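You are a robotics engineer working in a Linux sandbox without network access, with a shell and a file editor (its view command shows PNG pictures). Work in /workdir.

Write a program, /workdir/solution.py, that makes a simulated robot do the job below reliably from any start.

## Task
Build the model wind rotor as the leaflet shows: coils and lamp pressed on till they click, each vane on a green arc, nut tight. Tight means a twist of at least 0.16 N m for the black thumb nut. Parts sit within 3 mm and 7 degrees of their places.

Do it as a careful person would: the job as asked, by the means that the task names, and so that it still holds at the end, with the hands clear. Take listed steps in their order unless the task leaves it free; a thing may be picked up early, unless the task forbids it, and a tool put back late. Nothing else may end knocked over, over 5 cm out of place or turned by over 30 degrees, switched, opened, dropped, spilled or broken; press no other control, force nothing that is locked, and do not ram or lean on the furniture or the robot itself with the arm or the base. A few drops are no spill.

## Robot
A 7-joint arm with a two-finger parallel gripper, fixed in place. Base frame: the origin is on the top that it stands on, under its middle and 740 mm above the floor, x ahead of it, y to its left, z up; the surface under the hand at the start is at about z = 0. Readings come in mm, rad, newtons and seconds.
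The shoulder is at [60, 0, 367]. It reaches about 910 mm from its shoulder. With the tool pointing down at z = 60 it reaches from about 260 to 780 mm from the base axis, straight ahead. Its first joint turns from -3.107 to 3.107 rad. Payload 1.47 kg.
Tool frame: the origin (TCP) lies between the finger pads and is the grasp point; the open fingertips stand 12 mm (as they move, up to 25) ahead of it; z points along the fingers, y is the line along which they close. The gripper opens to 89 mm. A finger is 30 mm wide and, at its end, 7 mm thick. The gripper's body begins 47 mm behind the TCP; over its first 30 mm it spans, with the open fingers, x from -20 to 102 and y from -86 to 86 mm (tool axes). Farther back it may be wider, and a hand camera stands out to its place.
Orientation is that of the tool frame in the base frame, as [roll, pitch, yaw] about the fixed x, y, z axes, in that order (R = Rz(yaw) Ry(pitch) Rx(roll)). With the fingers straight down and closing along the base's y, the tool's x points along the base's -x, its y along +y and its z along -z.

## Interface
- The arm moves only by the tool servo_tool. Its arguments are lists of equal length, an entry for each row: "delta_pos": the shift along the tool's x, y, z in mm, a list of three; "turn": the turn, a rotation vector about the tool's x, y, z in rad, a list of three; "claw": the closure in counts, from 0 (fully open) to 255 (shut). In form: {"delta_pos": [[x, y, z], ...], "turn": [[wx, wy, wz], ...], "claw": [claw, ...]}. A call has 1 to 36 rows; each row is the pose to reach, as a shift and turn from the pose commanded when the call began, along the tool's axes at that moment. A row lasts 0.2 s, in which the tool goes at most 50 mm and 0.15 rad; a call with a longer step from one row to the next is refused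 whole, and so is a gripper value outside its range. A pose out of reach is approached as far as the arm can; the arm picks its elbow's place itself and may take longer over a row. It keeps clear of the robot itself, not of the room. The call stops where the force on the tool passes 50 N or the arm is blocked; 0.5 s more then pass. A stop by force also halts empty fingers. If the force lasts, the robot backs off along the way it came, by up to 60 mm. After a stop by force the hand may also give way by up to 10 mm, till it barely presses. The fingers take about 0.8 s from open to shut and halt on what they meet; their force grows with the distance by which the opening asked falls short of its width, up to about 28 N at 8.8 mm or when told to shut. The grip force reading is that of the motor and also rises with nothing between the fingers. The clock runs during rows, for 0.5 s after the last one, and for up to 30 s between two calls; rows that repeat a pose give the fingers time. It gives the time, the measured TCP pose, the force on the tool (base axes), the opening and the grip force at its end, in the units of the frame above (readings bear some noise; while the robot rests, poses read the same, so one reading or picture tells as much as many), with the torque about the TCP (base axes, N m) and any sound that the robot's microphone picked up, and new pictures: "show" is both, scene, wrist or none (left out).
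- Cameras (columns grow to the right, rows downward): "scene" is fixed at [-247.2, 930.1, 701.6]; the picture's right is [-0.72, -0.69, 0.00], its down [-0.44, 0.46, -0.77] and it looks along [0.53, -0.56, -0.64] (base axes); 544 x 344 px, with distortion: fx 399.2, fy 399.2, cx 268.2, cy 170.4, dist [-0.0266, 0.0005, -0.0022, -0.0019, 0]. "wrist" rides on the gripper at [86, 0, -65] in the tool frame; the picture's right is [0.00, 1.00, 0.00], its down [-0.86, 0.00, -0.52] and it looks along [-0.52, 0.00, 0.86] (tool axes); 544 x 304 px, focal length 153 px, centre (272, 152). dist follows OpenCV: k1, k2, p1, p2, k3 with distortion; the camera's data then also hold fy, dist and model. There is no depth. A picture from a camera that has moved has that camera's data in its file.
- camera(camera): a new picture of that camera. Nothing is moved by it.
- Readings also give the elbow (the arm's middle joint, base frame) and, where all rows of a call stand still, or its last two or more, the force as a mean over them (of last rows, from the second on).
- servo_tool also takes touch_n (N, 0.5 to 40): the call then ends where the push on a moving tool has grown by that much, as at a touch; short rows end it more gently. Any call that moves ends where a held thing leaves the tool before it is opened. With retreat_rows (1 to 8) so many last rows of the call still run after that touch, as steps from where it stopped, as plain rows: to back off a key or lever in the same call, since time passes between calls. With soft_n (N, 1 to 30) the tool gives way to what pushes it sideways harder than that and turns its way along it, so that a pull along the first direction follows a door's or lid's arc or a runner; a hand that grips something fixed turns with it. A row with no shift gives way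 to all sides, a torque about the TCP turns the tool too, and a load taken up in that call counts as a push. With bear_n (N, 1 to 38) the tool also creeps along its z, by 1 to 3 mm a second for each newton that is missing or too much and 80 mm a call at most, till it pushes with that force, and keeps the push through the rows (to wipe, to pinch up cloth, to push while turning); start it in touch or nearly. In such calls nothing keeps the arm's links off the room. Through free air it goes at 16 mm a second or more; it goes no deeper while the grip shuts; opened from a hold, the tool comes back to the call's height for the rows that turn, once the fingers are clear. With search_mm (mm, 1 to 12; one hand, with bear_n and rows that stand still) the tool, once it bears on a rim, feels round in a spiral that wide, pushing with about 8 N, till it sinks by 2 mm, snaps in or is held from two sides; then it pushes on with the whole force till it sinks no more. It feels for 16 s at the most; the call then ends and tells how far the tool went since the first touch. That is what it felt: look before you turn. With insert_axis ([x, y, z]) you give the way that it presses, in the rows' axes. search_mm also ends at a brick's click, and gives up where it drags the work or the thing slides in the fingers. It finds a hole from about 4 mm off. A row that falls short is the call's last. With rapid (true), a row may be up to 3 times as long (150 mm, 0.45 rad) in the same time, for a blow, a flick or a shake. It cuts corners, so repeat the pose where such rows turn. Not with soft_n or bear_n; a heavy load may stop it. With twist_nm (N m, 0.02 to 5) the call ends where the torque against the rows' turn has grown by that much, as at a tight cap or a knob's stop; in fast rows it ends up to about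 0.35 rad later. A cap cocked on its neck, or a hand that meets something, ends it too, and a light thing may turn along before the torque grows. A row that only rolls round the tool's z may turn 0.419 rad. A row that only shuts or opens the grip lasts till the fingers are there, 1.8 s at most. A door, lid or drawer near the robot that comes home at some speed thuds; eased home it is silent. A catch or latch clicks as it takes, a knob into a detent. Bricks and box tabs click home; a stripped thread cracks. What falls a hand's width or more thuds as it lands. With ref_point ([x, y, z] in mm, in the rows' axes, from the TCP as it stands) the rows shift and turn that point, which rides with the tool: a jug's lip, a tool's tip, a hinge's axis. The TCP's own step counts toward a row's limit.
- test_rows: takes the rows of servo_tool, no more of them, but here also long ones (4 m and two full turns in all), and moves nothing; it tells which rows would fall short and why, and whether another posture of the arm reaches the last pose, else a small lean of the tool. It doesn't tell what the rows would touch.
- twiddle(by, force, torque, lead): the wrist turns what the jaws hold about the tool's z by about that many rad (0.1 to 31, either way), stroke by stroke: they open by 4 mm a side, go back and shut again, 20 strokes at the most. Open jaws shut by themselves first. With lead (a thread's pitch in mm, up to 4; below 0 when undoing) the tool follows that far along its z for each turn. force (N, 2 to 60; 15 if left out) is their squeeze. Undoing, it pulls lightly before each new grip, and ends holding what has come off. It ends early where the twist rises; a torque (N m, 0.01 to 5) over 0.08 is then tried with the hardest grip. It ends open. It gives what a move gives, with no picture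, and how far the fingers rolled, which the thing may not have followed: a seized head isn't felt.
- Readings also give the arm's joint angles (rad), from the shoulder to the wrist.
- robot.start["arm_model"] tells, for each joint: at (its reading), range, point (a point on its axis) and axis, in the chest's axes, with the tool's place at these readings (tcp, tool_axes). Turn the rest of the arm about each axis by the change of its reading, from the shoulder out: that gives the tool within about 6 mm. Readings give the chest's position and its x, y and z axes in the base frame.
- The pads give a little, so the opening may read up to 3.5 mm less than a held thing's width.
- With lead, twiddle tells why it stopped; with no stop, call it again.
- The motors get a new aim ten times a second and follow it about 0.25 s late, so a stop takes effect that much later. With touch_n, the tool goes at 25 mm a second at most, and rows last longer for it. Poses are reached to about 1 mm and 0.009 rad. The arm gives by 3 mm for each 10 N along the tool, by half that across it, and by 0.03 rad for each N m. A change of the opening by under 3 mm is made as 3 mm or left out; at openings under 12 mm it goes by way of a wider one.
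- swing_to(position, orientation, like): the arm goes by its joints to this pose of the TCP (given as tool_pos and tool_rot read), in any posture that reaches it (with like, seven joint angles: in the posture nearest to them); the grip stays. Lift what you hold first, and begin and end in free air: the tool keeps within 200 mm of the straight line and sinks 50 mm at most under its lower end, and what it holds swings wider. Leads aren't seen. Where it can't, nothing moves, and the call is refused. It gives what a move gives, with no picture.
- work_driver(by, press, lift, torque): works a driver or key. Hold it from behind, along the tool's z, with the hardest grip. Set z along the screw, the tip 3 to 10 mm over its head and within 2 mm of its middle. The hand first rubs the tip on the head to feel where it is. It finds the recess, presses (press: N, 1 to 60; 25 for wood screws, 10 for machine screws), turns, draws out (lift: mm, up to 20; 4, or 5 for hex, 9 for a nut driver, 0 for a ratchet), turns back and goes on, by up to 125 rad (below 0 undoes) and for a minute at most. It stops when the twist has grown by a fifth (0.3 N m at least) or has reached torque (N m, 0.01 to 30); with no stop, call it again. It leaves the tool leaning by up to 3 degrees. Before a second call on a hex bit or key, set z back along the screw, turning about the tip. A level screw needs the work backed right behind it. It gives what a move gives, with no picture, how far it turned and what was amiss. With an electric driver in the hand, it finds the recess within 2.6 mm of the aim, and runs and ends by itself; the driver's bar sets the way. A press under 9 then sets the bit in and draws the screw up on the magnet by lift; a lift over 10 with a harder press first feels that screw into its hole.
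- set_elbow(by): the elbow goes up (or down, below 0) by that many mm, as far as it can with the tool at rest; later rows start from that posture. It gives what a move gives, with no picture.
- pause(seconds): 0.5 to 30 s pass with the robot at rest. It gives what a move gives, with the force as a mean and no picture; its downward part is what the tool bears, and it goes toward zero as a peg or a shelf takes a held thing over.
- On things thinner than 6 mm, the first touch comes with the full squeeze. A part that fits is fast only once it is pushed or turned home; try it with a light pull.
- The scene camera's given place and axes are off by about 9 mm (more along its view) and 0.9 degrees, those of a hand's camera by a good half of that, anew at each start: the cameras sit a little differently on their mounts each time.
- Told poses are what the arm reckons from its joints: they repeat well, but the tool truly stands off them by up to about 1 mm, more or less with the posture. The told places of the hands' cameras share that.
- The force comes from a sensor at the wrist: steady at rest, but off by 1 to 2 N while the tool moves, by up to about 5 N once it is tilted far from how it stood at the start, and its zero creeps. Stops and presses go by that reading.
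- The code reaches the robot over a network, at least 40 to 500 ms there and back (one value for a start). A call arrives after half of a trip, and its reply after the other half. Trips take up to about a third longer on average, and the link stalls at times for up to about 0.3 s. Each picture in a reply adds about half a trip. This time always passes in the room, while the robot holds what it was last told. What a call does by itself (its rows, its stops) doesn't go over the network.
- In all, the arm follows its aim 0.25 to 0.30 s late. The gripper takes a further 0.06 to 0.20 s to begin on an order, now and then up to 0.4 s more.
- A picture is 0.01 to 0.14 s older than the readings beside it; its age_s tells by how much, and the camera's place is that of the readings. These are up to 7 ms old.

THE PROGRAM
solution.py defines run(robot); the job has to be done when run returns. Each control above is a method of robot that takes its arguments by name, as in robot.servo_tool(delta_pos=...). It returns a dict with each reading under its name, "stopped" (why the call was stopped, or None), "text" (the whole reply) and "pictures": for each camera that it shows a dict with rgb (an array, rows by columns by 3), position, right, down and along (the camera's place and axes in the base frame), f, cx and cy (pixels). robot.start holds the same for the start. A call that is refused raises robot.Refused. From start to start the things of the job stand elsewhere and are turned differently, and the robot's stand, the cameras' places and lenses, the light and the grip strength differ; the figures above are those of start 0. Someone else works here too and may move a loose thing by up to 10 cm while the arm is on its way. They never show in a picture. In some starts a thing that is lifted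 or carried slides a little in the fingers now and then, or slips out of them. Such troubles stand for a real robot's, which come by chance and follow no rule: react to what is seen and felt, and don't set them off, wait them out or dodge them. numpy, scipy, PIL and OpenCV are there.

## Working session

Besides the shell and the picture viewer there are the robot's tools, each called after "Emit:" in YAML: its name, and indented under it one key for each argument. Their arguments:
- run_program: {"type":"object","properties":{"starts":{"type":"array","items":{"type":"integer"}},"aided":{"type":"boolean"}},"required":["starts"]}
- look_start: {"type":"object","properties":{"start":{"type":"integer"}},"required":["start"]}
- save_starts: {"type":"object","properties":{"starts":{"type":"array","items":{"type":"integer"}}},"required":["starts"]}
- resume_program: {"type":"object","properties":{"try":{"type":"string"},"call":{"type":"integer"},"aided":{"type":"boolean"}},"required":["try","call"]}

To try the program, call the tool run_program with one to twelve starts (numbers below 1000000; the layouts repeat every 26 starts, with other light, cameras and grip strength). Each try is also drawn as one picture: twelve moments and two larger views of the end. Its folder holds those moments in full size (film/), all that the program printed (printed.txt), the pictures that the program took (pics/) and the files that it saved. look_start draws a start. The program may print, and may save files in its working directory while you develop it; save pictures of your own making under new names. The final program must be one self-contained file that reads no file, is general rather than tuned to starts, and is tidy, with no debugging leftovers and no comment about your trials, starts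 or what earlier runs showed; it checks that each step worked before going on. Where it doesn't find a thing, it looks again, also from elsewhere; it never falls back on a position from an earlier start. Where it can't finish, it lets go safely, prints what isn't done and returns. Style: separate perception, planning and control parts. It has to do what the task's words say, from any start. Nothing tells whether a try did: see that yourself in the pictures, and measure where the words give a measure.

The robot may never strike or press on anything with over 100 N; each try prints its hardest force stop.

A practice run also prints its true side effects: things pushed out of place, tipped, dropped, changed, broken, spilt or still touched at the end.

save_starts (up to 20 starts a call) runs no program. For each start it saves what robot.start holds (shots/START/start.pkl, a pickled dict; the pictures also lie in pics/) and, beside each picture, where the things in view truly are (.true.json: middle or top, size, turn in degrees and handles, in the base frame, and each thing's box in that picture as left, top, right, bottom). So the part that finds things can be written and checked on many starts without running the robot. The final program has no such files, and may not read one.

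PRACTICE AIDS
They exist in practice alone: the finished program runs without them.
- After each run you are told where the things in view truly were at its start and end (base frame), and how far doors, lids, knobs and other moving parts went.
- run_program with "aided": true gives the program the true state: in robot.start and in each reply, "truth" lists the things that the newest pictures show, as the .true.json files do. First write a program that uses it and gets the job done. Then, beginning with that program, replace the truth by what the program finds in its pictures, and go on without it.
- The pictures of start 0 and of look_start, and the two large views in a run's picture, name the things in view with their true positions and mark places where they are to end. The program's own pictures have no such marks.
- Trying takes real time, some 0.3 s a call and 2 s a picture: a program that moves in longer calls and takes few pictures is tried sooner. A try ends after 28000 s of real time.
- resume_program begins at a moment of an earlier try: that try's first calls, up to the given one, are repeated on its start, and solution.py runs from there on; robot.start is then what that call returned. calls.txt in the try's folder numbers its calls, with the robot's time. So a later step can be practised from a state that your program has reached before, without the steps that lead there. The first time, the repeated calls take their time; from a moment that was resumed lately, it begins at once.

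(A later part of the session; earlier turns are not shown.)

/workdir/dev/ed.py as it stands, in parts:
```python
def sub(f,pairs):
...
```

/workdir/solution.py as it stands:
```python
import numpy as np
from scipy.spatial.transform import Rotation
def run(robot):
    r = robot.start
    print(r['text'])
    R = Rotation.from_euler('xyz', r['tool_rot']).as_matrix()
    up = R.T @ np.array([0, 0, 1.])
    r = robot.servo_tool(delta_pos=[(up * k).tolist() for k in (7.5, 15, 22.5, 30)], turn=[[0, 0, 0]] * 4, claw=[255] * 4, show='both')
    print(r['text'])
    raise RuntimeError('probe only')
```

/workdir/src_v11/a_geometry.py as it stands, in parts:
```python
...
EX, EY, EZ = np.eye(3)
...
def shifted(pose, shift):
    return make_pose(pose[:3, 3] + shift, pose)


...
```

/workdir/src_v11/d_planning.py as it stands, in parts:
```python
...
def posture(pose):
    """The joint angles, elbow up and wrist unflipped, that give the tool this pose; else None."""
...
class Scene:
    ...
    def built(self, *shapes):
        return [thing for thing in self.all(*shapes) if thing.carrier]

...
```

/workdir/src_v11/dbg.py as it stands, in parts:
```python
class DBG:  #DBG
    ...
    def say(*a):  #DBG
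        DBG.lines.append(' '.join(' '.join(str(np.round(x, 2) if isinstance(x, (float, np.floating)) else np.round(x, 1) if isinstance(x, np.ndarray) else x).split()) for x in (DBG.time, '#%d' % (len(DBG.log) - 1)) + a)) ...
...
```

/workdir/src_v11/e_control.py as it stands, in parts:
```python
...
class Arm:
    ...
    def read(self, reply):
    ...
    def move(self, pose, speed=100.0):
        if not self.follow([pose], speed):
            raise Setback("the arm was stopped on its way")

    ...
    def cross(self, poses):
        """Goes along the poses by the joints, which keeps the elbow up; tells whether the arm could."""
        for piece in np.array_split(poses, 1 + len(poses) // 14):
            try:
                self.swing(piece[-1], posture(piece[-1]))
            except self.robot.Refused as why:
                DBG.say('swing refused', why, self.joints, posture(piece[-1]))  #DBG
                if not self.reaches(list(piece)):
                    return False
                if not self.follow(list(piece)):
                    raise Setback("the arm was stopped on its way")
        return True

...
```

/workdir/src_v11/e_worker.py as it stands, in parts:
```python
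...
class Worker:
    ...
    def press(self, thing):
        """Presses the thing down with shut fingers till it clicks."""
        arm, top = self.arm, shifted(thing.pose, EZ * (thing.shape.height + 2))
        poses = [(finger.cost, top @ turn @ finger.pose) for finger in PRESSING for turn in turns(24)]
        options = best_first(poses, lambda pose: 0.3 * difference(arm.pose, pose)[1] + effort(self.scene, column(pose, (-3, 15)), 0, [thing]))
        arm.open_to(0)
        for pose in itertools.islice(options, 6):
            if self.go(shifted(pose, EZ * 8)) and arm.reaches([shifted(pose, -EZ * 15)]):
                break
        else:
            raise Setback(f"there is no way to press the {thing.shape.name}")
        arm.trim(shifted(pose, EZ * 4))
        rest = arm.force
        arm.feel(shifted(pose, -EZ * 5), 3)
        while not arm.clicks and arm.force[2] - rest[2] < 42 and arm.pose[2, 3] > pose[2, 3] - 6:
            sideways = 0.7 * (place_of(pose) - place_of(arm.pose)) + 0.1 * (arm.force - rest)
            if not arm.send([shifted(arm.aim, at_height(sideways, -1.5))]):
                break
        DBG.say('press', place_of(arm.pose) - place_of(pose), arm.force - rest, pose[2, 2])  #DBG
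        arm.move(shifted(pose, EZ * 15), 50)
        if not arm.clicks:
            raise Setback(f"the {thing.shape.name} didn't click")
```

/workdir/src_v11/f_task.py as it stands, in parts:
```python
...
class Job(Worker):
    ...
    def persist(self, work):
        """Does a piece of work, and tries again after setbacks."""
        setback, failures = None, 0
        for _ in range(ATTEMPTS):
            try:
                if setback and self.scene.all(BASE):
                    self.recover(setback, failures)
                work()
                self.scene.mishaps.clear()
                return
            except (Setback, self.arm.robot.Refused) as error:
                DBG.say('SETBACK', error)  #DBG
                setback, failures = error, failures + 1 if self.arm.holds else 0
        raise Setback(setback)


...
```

Emit:
resume_program:
  try: "032_start139"
  call: 363
  aided: true

```text
start 139: the program crashed; ended at 561 s after 1 calls; force stops 0; side effects: none; picture: runs/034_start139/film.png
truly, at the start (base frame, mm): rotor base middle [346.0, 57.0, 92.0], turned 48.0 degrees; brass bearing middle [265.0, 485.0, 17.0], turned -90.0 degrees; black magnet disc middle [284.0, -313.0, 20.0], turned -86.0 degrees; white rotor plate middle [199.0, -195.0, 15.0], turned -86.0 degrees; green rotor plate middle [351.0, -185.0, 15.0], turned -86.0 degrees; spacer tube middle [409.0, -321.0, 41.0], turned 45.0 degrees; red collar middle [265.0, 425.0, 11.0], turned -90.0 degrees; rotor vane middle [462.0, 524.0, 15.0], turned 71.0 degrees; rotor vane middle [316.0, 381.0, 16.0], turned -64.0 degrees; rotor vane middle [359.0, 514.0, 18.0], turned 67.0 degrees; rotor vane middle [343.0, 275.0, 18.0], turned 106.0 degrees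; copper coil middle [125.0, 414.0, 9.0], turned 73.0 degrees; copper coil middle [118.0, 518.0, 9.0], turned -179.0 degrees; copper coil middle [67.0, 305.0, 9.0], turned 11.0 degrees; copper coil middle [180.0, 372.0, 15.0], turned -83.0 degrees; yellow signal lamp middle [238.0, 232.0, 10.0], turned 34.0 degrees
truly, at the end (base frame, mm): rotor base middle [338.0, 59.0, 92.0], turned 47.0 degrees; brass bearing middle [265.0, 485.0, 17.0], turned -90.0 degrees; black magnet disc middle [284.0, -313.0, 20.0], turned -86.0 degrees; white rotor plate middle [199.0, -195.0, 15.0], turned -86.0 degrees; green rotor plate middle [351.0, -185.0, 15.0], turned -86.0 degrees; spacer tube middle [409.0, -321.0, 41.0], turned 45.0 degrees; red collar middle [265.0, 425.0, 11.0], turned -90.0 degrees; rotor vane middle [462.0, 524.0, 15.0], turned 71.0 degrees; rotor vane middle [316.0, 381.0, 16.0], turned -64.0 degrees; rotor vane middle [359.0, 514.0, 18.0], turned 67.0 degrees; rotor vane middle [343.0, 275.0, 18.0], turned 106.0 degrees; copper coil middle [301.0, 58.0, 31.0], turned 66.0 degrees; copper coil middle [375.0, 60.0, 31.0], turned 92.0 degrees; copper coil middle [337.0, 96.0, 31.0], turned 1.0 degrees; copper coil middle [339.0, 22.0, 31.0], turned -170.0 degrees; yellow signal lamp middle [433.0, 79.0, 39.0], turned 67.0 degrees
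time: 559.5
tool_pos: [348.7, 20.1, 67.1]
tool_rot: [-3.14, 0.564, -0.204]
ft_force: [-3.3, -2.1, 34.9]
torque: [0.02, -0.22, -0.04]
opening: 0.0
gripper_force: 21.4
joint angles: [-0.024, 0.419, 0.021, 2.384, 0.129, 0.897, 0.094]
elbow: [227.1, -3.2, 613.0]
joints allow a turn about the tool's z of: [3.665, -4.014]
chest position: [-0.1, 0.1, 366.9]
chest axes: [[1.0, 0.0, 0.0004], [0.0, 1.0, 0.0], [-0.0004, 0.0, 1.0]]
heard: snap
time: 561.0
tool_pos: [343.7, 20.3, 86.4]
tool_rot: [-3.141, 0.578, -0.206]
ft_force: [-0.6, -0.4, -1.2]
torque: [0.07, 0.02, -0.04]
opening: 0.0
gripper_force: 20.1
joint angles: [-0.024, 0.358, 0.021, 2.4, 0.126, 0.955, 0.099]
elbow: [212.1, -3.0, 622.9]
joints allow a turn about the tool's z of: [3.665, -4.014]
chest position: [0.0, 0.1, 366.9]
chest axes: [[1.0, 0.0, 0.0], [0.0, 1.0, 0.0], [0.0, 0.0, 1.0]]
Traceback (most recent call last):
  File "solution.py", line 10, in run
    raise RuntimeError('probe only')
RuntimeError: probe only
```

```bash
cd /workdir && python3 - <<'EOF'
exec(open('/workdir/dev/ed.py').read())
sub('e_worker.py',[("""        arm.move(shifted(pose, EZ * 15), 50)
        if not arm.clicks:""","""        arm.move(pose, 15)
        arm.move(shifted(pose, EZ * 15), 50)
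        if not arm.clicks:""")])
sub('f_task.py',[("""                DBG.say('SETBACK', error)  #DBG
""","""                DBG.say('SETBACK', error)  #DBG
                print("Setback:", error)
""")])
sub('e_control.py',[("""            except self.robot.Refused as why:
                DBG.say('swing refused', why, self.joints, posture(piece[-1]))  #DBG""","""            except self.robot.Refused:
                DBG.say('swing refused', self.joints, posture(piece[-1]))  #DBG""")])
EOF
./build.sh final && cat > dev/unused.py <<'EOF'
import ast, re, collections
src = open('/workdir/solution.py').read(); tree = ast.parse(src)
words = collections.Counter(re.findall(r'[A-Za-z_]\w*', src))
for n in ast.walk(tree):
    if isinstance(n, (ast.FunctionDef, ast.ClassDef)) and words[n.name] < 2 and not n.name.startswith('__'): print('unused def', n.name)
    if isinstance(n, (ast.Import, ast.ImportFrom)):
        for a in n.names:
            if words[(a.asname or a.name)] < 2: print('unused import', a.name)
loads = {n.id for n in ast.walk(tree) if isinstance(n, ast.Name) and isinstance(n.ctx, ast.Load)}
attrs = {n.attr for n in ast.walk(tree) if isinstance(n, ast.Attribute) and isinstance(n.ctx, ast.Load)}
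for n in ast.walk(tree):
    if isinstance(n, ast.Attribute) and isinstance(n.ctx, ast.Store) and n.attr not in attrs: print('attr never read', n.attr, n.lineno)
    if isinstance(n, (ast.FunctionDef, ast.ClassDef)) and n.name not in loads | attrs and not n.name.startswith('__'): print('def never used', n.name)
for n in tree.body:
    if isinstance(n, ast.Assign):
        for t in ast.walk(n):
            if isinstance(t, ast.Name) and isinstance(t.ctx, ast.Store) and t.id not in loads: print('global unused', t.id)
for f in ast.walk(tree):
    if isinstance(f, ast.FunctionDef):
        l = {n.id for n in ast.walk(f) if isinstance(n, ast.Name) and isinstance(n.ctx, ast.Load)}
        s = {n.id for n in ast.walk(f) if isinstance(n, ast.Name) and isinstance(n.ctx, ast.Store)} | {a.arg for a in f.args.args}
        u = s - l - {'_', 'self'}
        if u: print(f.name, f.lineno, u)
print(max(map(len, src.splitlines())), sum(len(l) > 130 for l in src.splitlines()))
EOF
python3 dev/unused.py; grep -n -i -E "dbg|truth|debug|trial|open\(" solution.py | head; ./build.sh && (T=250 OMP_NUM_THREADS=1 timeout 500 python3 dev/mock.py 4 2>&1 | tail -8 | cut -c1-200)
```

```text
2501 solution.py
unused def wrap
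unused def angle_between
def never used wrap
def never used angle_between
def never used run
seen_from 203 {'eye'}
144 24
782:    trials = [Thing(shape, turned(pose, pose[:3, 2] * turn, carry(pose, shape.middle)))
784:    for thing in trials:
786:    best = max(trials, key=lambda thing: credit(thing, views, others))
831:        trials = [(settle(shape, [shifted(level, EZ * (z - foot))], views, FLAT, others, 8), z) for z in floors]
832:        (score, seen), _ = max(trials, key=lambda trial: trial[0][0] - 0.02 * abs(trial[1] - foot))
850:    def trial(flip, roll, tip, slide):
857:    score, pose = max((trial(flip, roll, *slip) for flip, roll, slip in guesses), key=lambda found: found[0])
863:    def trial(slide, tip, give):
873:    trials = [trial(slide, tip, [1, 0.5, 3, 0.004, 0.05, 0.03]) for slide in (0, 4, 8, 12) for tip in (0, 4, -4, 8, -8)]
874:    score, pose = max(trials, key=lambda found: found[0])
2617 solution.py
4 cpu 55 sim 1126 calls 614 pics 138 noroute 0 The rotor is built. | 
```

```bash
cd /workdir && grep -n -B1 -A4 -E "def wrap|def angle_between" src/*.py; grep -n -E "wrap\(|angle_between" src/*.py dev/*.py | grep -v "#DBG" | cut -c1-140 | head; grep -n -A8 "def seen_from" src/*.py
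```

```text
src/a_geometry.py-30-
src/a_geometry.py:31:def wrap(angle, period=2 * math.pi):
src/a_geometry.py-32-    return (angle + period / 2) % period - period / 2
src/a_geometry.py-33-
src/a_geometry.py-34-
src/a_geometry.py-35-def heading(angle):
--
src/a_geometry.py-42-
src/a_geometry.py:43:def angle_between(a, b):
src/a_geometry.py-44-    return math.acos(np.clip(unit(a) @ unit(b), -1, 1))
src/a_geometry.py-45-
src/a_geometry.py-46-
src/a_geometry.py-47-def rotation(vector):
src/a_geometry.py:31:def wrap(angle, period=2 * math.pi):
src/a_geometry.py:43:def angle_between(a, b):
dev/hand3.py:7:    return np.array([d@h,d@y,d[2],wrap(yaw_of(T.pose)/DEG-c['yaw'],180),math.degrees(math.acos(min(1,abs(T.pose[2,2]))))-min(
dev/p1.py:26:                if t.shape is VANE: o+=' ang%d'%abs(wrap(azimuth(t.pose[:3,2])-azimuth(t.middle-SHOULDER),math.pi)/DEG)
dev/p2.py:9:            print(s,carry(inverse(board.pose),t.middle),t.pose[2,:3],'r',int(apart(t.middle,SHOULDER)),int(abs(wrap(azimuth(t.po
dev/t5.py:16:            w=wrap(yaw_of(t.pose)/DEG-x['yaw'],per)
dev/takes.py:12:        if not g or g.cost>2: out.append((t.shape.name,t.middle.round(),'r%d'%apart(t.middle,SHOULDER),'axis/radial %d'%(ang
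dev/x8.py:31:            if all(abs(wrap(a - b)) > 80 * DEG for b in done) and scene.clearance(T, 89) > 24 and travel(arm, scene, T):
src/b_parts.py:16:    def seen_from(self, eye):
src/b_parts.py-17-        return self.rows
src/b_parts.py-18-
src/b_parts.py-19-
src/b_parts.py-20-class Flank:
src/b_parts.py-21-    """The outlines of a cone with foot and head at (radius, z), where its normal's y exceeds facing."""
src/b_parts.py-22-
src/b_parts.py-23-    def __init__(self, foot, head, at=(0, 0), cue=ANY, facing=-2.0):
src/b_parts.py-24-        foot, head = np.array(foot, float), np.array(head, float)
--
src/b_parts.py:28:    def seen_from(self, eye):
src/b_parts.py-29-        eye = eye - self.at
src/b_parts.py-30-        (radius, z), (dr, dz) = self.profile[0], self.slope
src/b_parts.py-31-        cosine = (radius * dz - (z - eye[2]) * dr) / (dz * max(norm(eye[:2]), 1e-6))
src/b_parts.py-32-        sides = [np.zeros((0, 3, 3))]
src/b_parts.py-33-        for sign in (-1, 1) if abs(cosine) < 1 else ():
src/b_parts.py-34-            out = heading(azimuth(eye) + sign * math.acos(cosine))
src/b_parts.py-35-            points = self.at + np.outer(self.profile[:, 0], out) + np.outer(self.profile[:, 1], EZ)
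src/b_parts.py-36-            if out[1] > self.facing:
```

Emit:
run_program:
  starts: [142,143,144,145,146,147,148,182]
  aided: false

```text
start 142: the program ran to its end; ended at 1729 s after 1048 calls; force stops 0; side effects: none; picture: runs/035_start142/film.png
truly, at the start (base frame, mm): rotor base middle [346.0, 132.0, 92.0], turned -84.0 degrees; brass bearing middle [265.0, 535.0, 17.0], turned -90.0 degrees; black magnet disc middle [293.0, -271.0, 20.0], turned -82.0 degrees; white rotor plate middle [201.0, -160.0, 15.0], turned -82.0 degrees; green rotor plate middle [351.0, -139.0, 15.0], turned -82.0 degrees; spacer tube middle [385.0, -287.0, 41.0], turned -161.0 degrees; red collar middle [265.0, 475.0, 11.0], turned -90.0 degrees; rotor vane middle [493.0, 399.0, 17.0], turned 71.0 degrees; rotor vane middle [331.0, 298.0, 18.0], turned -20.0 degrees; rotor vane middle [466.0, 552.0, 15.0], turned -170.0 degrees; rotor vane middle [232.0, 183.0, 10.0], turned 172.0 degrees; copper coil middle [56.0, 457.0, 9.0], turned -3.0 degrees; copper coil middle [110.0, 484.0, 9.0], turned 155.0 degrees; copper coil middle [177.0, 344.0, 15.0], turned -88.0 degrees; copper coil middle [53.0, 357.0, 9.0], turned 69.0 degrees; yellow signal lamp middle [338.0, 430.0, 17.0], turned -79.0 degrees
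truly, at the end (base frame, mm): rotor base middle [346.0, 132.0, 92.0], turned -84.0 degrees; white rotor plate middle [345.0, 132.0, 60.0], turned -70.0 degrees; green rotor plate middle [345.0, 132.0, 151.0], turned -70.0 degrees; red collar middle [346.0, 131.0, 165.0], turned 174.0 degrees; rotor vane middle [387.0, 152.0, 100.0], turned -160.0 degrees; rotor vane middle [324.0, 174.0, 100.0], turned -71.0 degrees; rotor vane middle [303.0, 112.0, 100.0], turned 20.0 degrees; rotor vane middle [365.0, 90.0, 100.0], turned -70.0 degrees; yellow signal lamp middle [299.0, 47.0, 39.0], turned -13.0 degrees; black thumb nut middle [346.0, 132.0, 178.0], turned -28.0 degrees; leaflet middle [589.0, 122.0, 133.0], turned -90.0 degrees; disc board middle [284.0, -204.0, 13.0], turned -82.0 degrees
The rotor is built.

start 143: the program ran to its end; ended at 1532 s after 1044 calls; force stops 0; side effects: none; picture: runs/035_start143/film.png
truly, at the start (base frame, mm): rotor base middle [306.0, 75.0, 92.0], turned 171.0 degrees; brass bearing middle [271.0, 524.0, 17.0], turned -159.0 degrees; black magnet disc middle [315.0, -233.0, 20.0], turned -90.0 degrees; white rotor plate middle [239.0, -110.0, 15.0], turned -90.0 degrees; green rotor plate middle [391.0, -110.0, 15.0], turned -90.0 degrees; spacer tube middle [431.0, -309.0, 35.0], turned 179.0 degrees; red collar middle [265.0, 475.0, 11.0], turned -90.0 degrees; rotor vane middle [475.0, 450.0, 15.0], turned 162.0 degrees; rotor vane middle [278.0, 415.0, 16.0], turned -104.0 degrees; rotor vane middle [417.0, 559.0, 18.0], turned -83.0 degrees; rotor vane middle [438.0, 225.0, 10.0], turned 12.0 degrees; copper coil middle [69.0, 451.0, 9.0], turned -48.0 degrees; copper coil middle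 [7.0, 476.0, 9.0], turned 17.0 degrees; copper coil middle [196.0, 294.0, 9.0], turned 169.0 degrees; copper coil middle [98.0, 335.0, 9.0], turned 175.0 degrees; yellow signal lamp middle [438.0, 334.0, 16.0], turned -163.0 degrees
truly, at the end (base frame, mm): rotor base middle [304.0, 75.0, 92.0], turned 172.0 degrees; white rotor plate middle [304.0, 76.0, 60.0], turned -70.0 degrees; green rotor plate middle [304.0, 75.0, 151.0], turned -160.0 degrees; red collar middle [304.0, 75.0, 165.0], turned -177.0 degrees; rotor vane middle [262.0, 55.0, 100.0], turned -160.0 degrees; rotor vane middle [346.0, 96.0, 100.0], turned -160.0 degrees; rotor vane middle [284.0, 117.0, 100.0], turned 111.0 degrees; yellow signal lamp middle [233.0, 141.0, 39.0], turned 55.0 degrees; black thumb nut middle [304.0, 75.0, 178.0], turned -59.0 degrees; leaflet middle [585.0, 140.0, 133.0], turned -90.0 degrees; vane board middle [314.0, 441.0, 7.0], turned -91.0 degrees; disc board middle [315.0, -165.0, 13.0], turned -90.0 degrees
The rotor is built.

start 144: the program ran to its end; ended at 1725 s after 1102 calls; force stops 0; side effects: none; picture: runs/035_start144/film.png
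truly, at the start (base frame, mm): rotor base middle [359.0, 80.0, 92.0], turned -73.0 degrees; brass bearing middle [278.0, 514.0, 17.0], turned 168.0 degrees; black magnet disc middle [278.0, -277.0, 20.0], turned -98.0 degrees; white rotor plate middle [219.0, -145.0, 15.0], turned -98.0 degrees; green rotor plate middle [370.0, -165.0, 15.0], turned -98.0 degrees; spacer tube middle [405.0, -308.0, 41.0], turned 150.0 degrees; red collar middle [272.0, 439.0, 11.0], turned 155.0 degrees; rotor vane middle [430.0, 527.0, 20.0], turned 49.0 degrees; rotor vane middle [426.0, 235.0, 17.0], turned -2.0 degrees; rotor vane middle [357.0, 399.0, 16.0], turned -73.0 degrees; rotor vane middle [314.0, 283.0, 19.0], turned 26.0 degrees; copper coil middle [88.0, 499.0, 9.0], turned 118.0 degrees; copper coil middle [111.0, 432.0, 9.0], turned -42.0 degrees; copper coil middle [74.0, 294.0, 9.0], turned -133.0 degrees; copper coil middle [98.0, 348.0, 9.0], turned 60.0 degrees; black thumb nut middle [437.0, 388.0, 14.0], turned -76.0 degrees
truly, at the end (base frame, mm): rotor base middle [359.0, 80.0, 92.0], turned -73.0 degrees; white rotor plate middle [359.0, 80.0, 60.0], turned -72.0 degrees; green rotor plate middle [359.0, 80.0, 151.0], turned -72.0 degrees; spacer tube middle [359.0, 80.0, 106.0], turned -143.0 degrees; red collar middle [359.0, 81.0, 165.0], turned 130.0 degrees; rotor vane middle [378.0, 38.0, 100.0], turned -71.0 degrees; rotor vane middle [402.0, 99.0, 100.0], turned -161.0 degrees; rotor vane middle [317.0, 62.0, 100.0], turned 19.0 degrees; rotor vane middle [341.0, 123.0, 100.0], turned 108.0 degrees; yellow signal lamp middle [330.0, -12.0, 39.0], turned -7.0 degrees; black thumb nut middle [359.0, 80.0, 178.0], turned -26.0 degrees;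 leaflet middle [593.0, 120.0, 133.0], turned -91.0 degrees; disc board middle [287.0, -210.0, 13.0], turned -98.0 degrees
Setback: a part was not where it had been
The rotor is built.

start 145: the program ran to its end; ended at 2719 s after 1415 calls; force stops 0; side effects: none; picture: runs/035_start145/film.png
truly, at the start (base frame, mm): rotor base middle [298.0, 208.0, 92.0], turned 18.0 degrees; brass bearing middle [265.0, 585.0, 17.0], turned -90.0 degrees; black magnet disc middle [297.0, -191.0, 20.0], turned -90.0 degrees; white rotor plate middle [222.0, -68.0, 15.0], turned -90.0 degrees; green rotor plate middle [374.0, -69.0, 15.0], turned -90.0 degrees; spacer tube middle [402.0, -245.0, 41.0], turned -6.0 degrees; red collar middle [265.0, 525.0, 11.0], turned -90.0 degrees; rotor vane middle [478.0, 568.0, 15.0], turned -160.0 degrees; rotor vane middle [361.0, 367.0, 20.0], turned -58.0 degrees; rotor vane middle [337.0, 602.0, 16.0], turned 86.0 degrees; rotor vane middle [386.0, 521.0, 20.0], turned 149.0 degrees; copper coil middle [220.0, 610.0, 15.0], turned 41.0 degrees; copper coil middle [32.0, 529.0, 9.0], turned 148.0 degrees; copper coil middle [96.0, 377.0, 9.0], turned 175.0 degrees; copper coil middle [178.0, 469.0, 15.0], turned 131.0 degrees; yellow signal lamp middle [311.0, 381.0, 16.0], turned -94.0 degrees
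truly, at the end (base frame, mm): rotor base middle [346.0, 189.0, 92.0], turned 13.0 degrees; white rotor plate middle [346.0, 188.0, 60.0], turned -51.0 degrees; green rotor plate middle [346.0, 189.0, 151.0], turned -51.0 degrees; red collar middle [346.0, 189.0, 165.0], turned -96.0 degrees; rotor vane middle [314.0, 156.0, 100.0], turned 40.0 degrees; rotor vane middle [379.0, 221.0, 100.0], turned 40.0 degrees; rotor vane middle [313.0, 222.0, 100.0], turned -50.0 degrees; rotor vane middle [379.0, 157.0, 100.0], turned 130.0 degrees; yellow signal lamp middle [436.0, 153.0, 39.0], turned 122.0 degrees; black thumb nut middle [346.0, 189.0, 178.0], turned 67.0 degrees; leaflet middle [588.0, 198.0, 133.0], turned -91.0 degrees; disc board middle [298.0, -123.0, 13.0], turned -90.0 degrees
Setback: the views of the base don't agree
Setback: a part slipped out of the fingers
Setback: a part slipped out of the fingers
Setback: a part was not where it had been
Setback: the vane's pins didn't find their holes
The rotor is built.

start 146: the program ran to its end; ended at 2069 s after 1187 calls; force stops 0; side effects: none; picture: runs/035_start146/film.png
truly, at the start (base frame, mm): rotor base middle [257.0, 56.0, 92.0], turned 157.0 degrees; brass bearing middle [215.0, 435.0, 17.0], turned -90.0 degrees; black magnet disc middle [230.0, -336.0, 20.0], turned -87.0 degrees; white rotor plate middle [147.0, -217.0, 15.0], turned -87.0 degrees; green rotor plate middle [299.0, -209.0, 15.0], turned -87.0 degrees; spacer tube middle [395.0, -319.0, 35.0], turned -35.0 degrees; red collar middle [215.0, 375.0, 11.0], turned -90.0 degrees; rotor vane middle [357.0, 470.0, 18.0], turned 107.0 degrees; rotor vane middle [250.0, 210.0, 13.0], turned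 -87.0 degrees; rotor vane middle [413.0, 329.0, 20.0], turned -152.0 degrees; rotor vane middle [335.0, 360.0, 20.0], turned 124.0 degrees; copper coil middle [20.0, 367.0, 9.0], turned 77.0 degrees; copper coil middle [129.0, 449.0, 15.0], turned -20.0 degrees; copper coil middle [155.0, 253.0, 15.0], turned 151.0 degrees; copper coil middle [24.0, 255.0, 9.0], turned -15.0 degrees; yellow signal lamp middle [215.0, 255.0, 23.0], turned 90.0 degrees
truly, at the end (base frame, mm): rotor base middle [256.0, 55.0, 92.0], turned 157.0 degrees; white rotor plate middle [255.0, 56.0, 60.0], turned 21.0 degrees; green rotor plate middle [256.0, 56.0, 151.0], turned -68.0 degrees; spacer tube middle [256.0, 55.0, 106.0], turned 62.0 degrees; red collar middle [256.0, 55.0, 165.0], turned -140.0 degrees; rotor vane middle [234.0, 97.0, 100.0], turned -68.0 degrees; rotor vane middle [214.0, 34.0, 100.0], turned 22.0 degrees; rotor vane middle [297.0, 77.0, 100.0], turned 21.0 degrees; copper coil middle [242.0, 90.0, 31.0], turned 144.0 degrees; yellow signal lamp middle [204.0, 138.0, 39.0], turned 52.0 degrees; black thumb nut middle [256.0, 55.0, 178.0], turned 146.0 degrees; leaflet middle [535.0, 40.0, 133.0], turned -90.0 degrees; vane board middle [265.0, 345.0, 7.0], turned -90.0 degrees
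Setback: a part slipped out of the fingers
Setback: the vane's pins didn't find the holder
The rotor is built.

start 147: the program ran to its end; ended at 1895 s after 1090 calls; force stops 0; side effects: none; picture: runs/035_start147/film.png
truly, at the start (base frame, mm): rotor base middle [374.0, 81.0, 92.0], turned -89.0 degrees; brass bearing middle [265.0, 485.0, 17.0], turned -90.0 degrees; black magnet disc middle [300.0, -267.0, 20.0], turned -80.0 degrees; white rotor plate middle [205.0, -158.0, 15.0], turned -80.0 degrees; green rotor plate middle [354.0, -133.0, 15.0], turned -80.0 degrees; spacer tube middle [411.0, -266.0, 41.0], turned -80.0 degrees; red collar middle [265.0, 425.0, 11.0], turned -90.0 degrees; rotor vane middle [353.0, 514.0, 20.0], turned 48.0 degrees; rotor vane middle [388.0, 427.0, 17.0], turned 6.0 degrees; rotor vane middle [397.0, 560.0, 15.0], turned -47.0 degrees; rotor vane middle [277.0, 327.0, 16.0], turned 111.0 degrees; copper coil middle [56.0, 426.0, 9.0], turned 33.0 degrees; copper coil middle [188.0, 458.0, 15.0], turned 14.0 degrees; copper coil middle [124.0, 302.0, 9.0], turned -161.0 degrees; copper coil middle [68.0, 326.0, 9.0], turned -124.0 degrees; yellow signal lamp middle [437.0, 219.0, 11.0], turned 85.0 degrees
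truly, at the end (base frame, mm): rotor base middle [374.0, 81.0, 92.0], turned -89.0 degrees; white rotor plate middle [374.0, 81.0, 60.0], turned 28.0 degrees; green rotor plate middle [374.0, 81.0, 151.0], turned -152.0 degrees; red collar middle [374.0, 80.0, 165.0], turned -152.0 degrees; rotor vane middle [413.0, 107.0, 100.0], turned 27.0 degrees; rotor vane middle [336.0, 55.0, 100.0], turned 28.0 degrees; rotor vane middle [348.0, 119.0, 100.0], turned 118.0 degrees; rotor vane middle [400.0, 43.0, 100.0], turned 117.0 degrees; yellow signal lamp middle [321.0, 0.0, 39.0], turned 123.0 degrees; black thumb nut middle [374.0, 81.0, 178.0], turned 69.0 degrees; leaflet middle [585.0, 90.0, 133.0], turned -90.0 degrees; disc board middle [289.0, -200.0, 13.0], turned -80.0 degrees
The rotor is built.

start 148: the program ran to its end; ended at 1730 s after 1054 calls; force stops 0; side effects: none; picture: runs/035_start148/film.png
truly, at the start (base frame, mm): rotor base middle [338.0, 111.0, 92.0], turned 27.0 degrees; brass bearing middle [265.0, 485.0, 17.0], turned -90.0 degrees; black magnet disc middle [293.0, -323.0, 20.0], turned -88.0 degrees; white rotor plate middle [213.0, -202.0, 15.0], turned -88.0 degrees; green rotor plate middle [365.0, -197.0, 15.0], turned -88.0 degrees; spacer tube middle [421.0, -319.0, 41.0], turned 50.0 degrees; red collar middle [265.0, 425.0, 11.0], turned -90.0 degrees; rotor vane middle [410.0, 506.0, 18.0], turned 97.0 degrees; rotor vane middle [293.0, 365.0, 16.0], turned -30.0 degrees; rotor vane middle [316.0, 535.0, 19.0], turned -41.0 degrees; rotor vane middle [355.0, 262.0, 20.0], turned -163.0 degrees; copper coil middle [68.0, 464.0, 9.0], turned 107.0 degrees; copper coil middle [197.0, 460.0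, 15.0], turned -60.0 degrees; copper coil middle [116.0, 390.0, 9.0], turned -42.0 degrees; copper coil middle [115.0, 332.0, 9.0], turned -163.0 degrees; yellow signal lamp middle [381.0, 334.0, 16.0], turned 1.0 degrees
truly, at the end (base frame, mm): rotor base middle [335.0, 111.0, 92.0], turned 28.0 degrees; white rotor plate middle [334.0, 112.0, 60.0], turned 27.0 degrees; green rotor plate middle [335.0, 111.0, 151.0], turned -154.0 degrees; red collar middle [335.0, 111.0, 165.0], turned 177.0 degrees; rotor vane middle [296.0, 86.0, 100.0], turned 27.0 degrees; rotor vane middle [374.0, 136.0, 100.0], turned 27.0 degrees; rotor vane middle [310.0, 150.0, 100.0], turned 117.0 degrees; yellow signal lamp middle [432.0, 99.0, 39.0], turned -27.0 degrees; black thumb nut middle [335.0, 111.0, 178.0], turned -105.0 degrees; leaflet middle [585.0, 90.0, 133.0], turned -90.0 degrees; vane board middle [316.0, 396.0, 7.0], turned -90.0 degrees
The rotor is built.

start 182: the program ran to its end; ended at 1949 s after 1278 calls; force stops 1, the hardest at 50 N; side effects: none; picture: runs/035_start182/film.png
truly, at the start (base frame, mm): rotor base middle [327.0, 267.0, 92.0], turned -4.0 degrees; brass bearing middle [262.0, 701.0, 17.0], turned 134.0 degrees; black magnet disc middle [305.0, -91.0, 20.0], turned -87.0 degrees; white rotor plate middle [223.0, 28.0, 15.0], turned -87.0 degrees; green rotor plate middle [375.0, 35.0, 15.0], turned -87.0 degrees; spacer tube middle [398.0, -136.0, 41.0], turned 166.0 degrees; red collar middle [268.0, 659.0, 11.0], turned 167.0 degrees; rotor vane middle [329.0, 715.0, 18.0], turned 74.0 degrees; rotor vane middle [394.0, 447.0, 18.0], turned 27.0 degrees; rotor vane middle [477.0, 725.0,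 15.0], turned -91.0 degrees; rotor vane middle [435.0, 601.0, 18.0], turned -94.0 degrees; copper coil middle [91.0, 649.0, 9.0], turned 85.0 degrees; copper coil middle [214.0, 672.0, 15.0], turned 37.0 degrees; copper coil middle [183.0, 566.0, 15.0], turned 12.0 degrees; copper coil middle [200.0, 505.0, 15.0], turned 90.0 degrees; yellow signal lamp middle [286.0, 479.0, 16.0], turned 86.0 degrees
truly, at the end (base frame, mm): rotor base middle [324.0, 263.0, 92.0], turned -5.0 degrees; white rotor plate middle [323.0, 263.0, 60.0], turned -52.0 degrees; green rotor plate middle [324.0, 263.0, 151.0], turned -52.0 degrees; spacer tube middle [324.0, 263.0, 106.0], turned -96.0 degrees; red collar middle [324.0, 264.0, 165.0], turned 89.0 degrees; rotor vane middle [355.0, 230.0, 100.0], turned 129.0 degrees; rotor vane middle [291.0, 297.0, 100.0], turned -51.0 degrees; rotor vane middle [291.0, 232.0, 100.0], turned 39.0 degrees; rotor vane middle [357.0, 295.0, 100.0], turned -141.0 degrees; copper coil middle [301.0, 291.0, 31.0], turned 38.0 degrees; yellow signal lamp middle [400.0, 202.0, 39.0], turned -121.0 degrees; black thumb nut middle [324.0, 263.0, 178.0], turned 63.0 degrees; leaflet middle [580.0, 216.0, 133.0], turned -92.0 degrees; disc board middle [302.0, -23.0, 13.0], turned -87.0 degrees
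Setback: the arm was stopped on its way
Setback: a part was not where it had been
Setback: a part slipped out of the fingers
Setback: a part slipped out of the fingers
The rotor is built.
```

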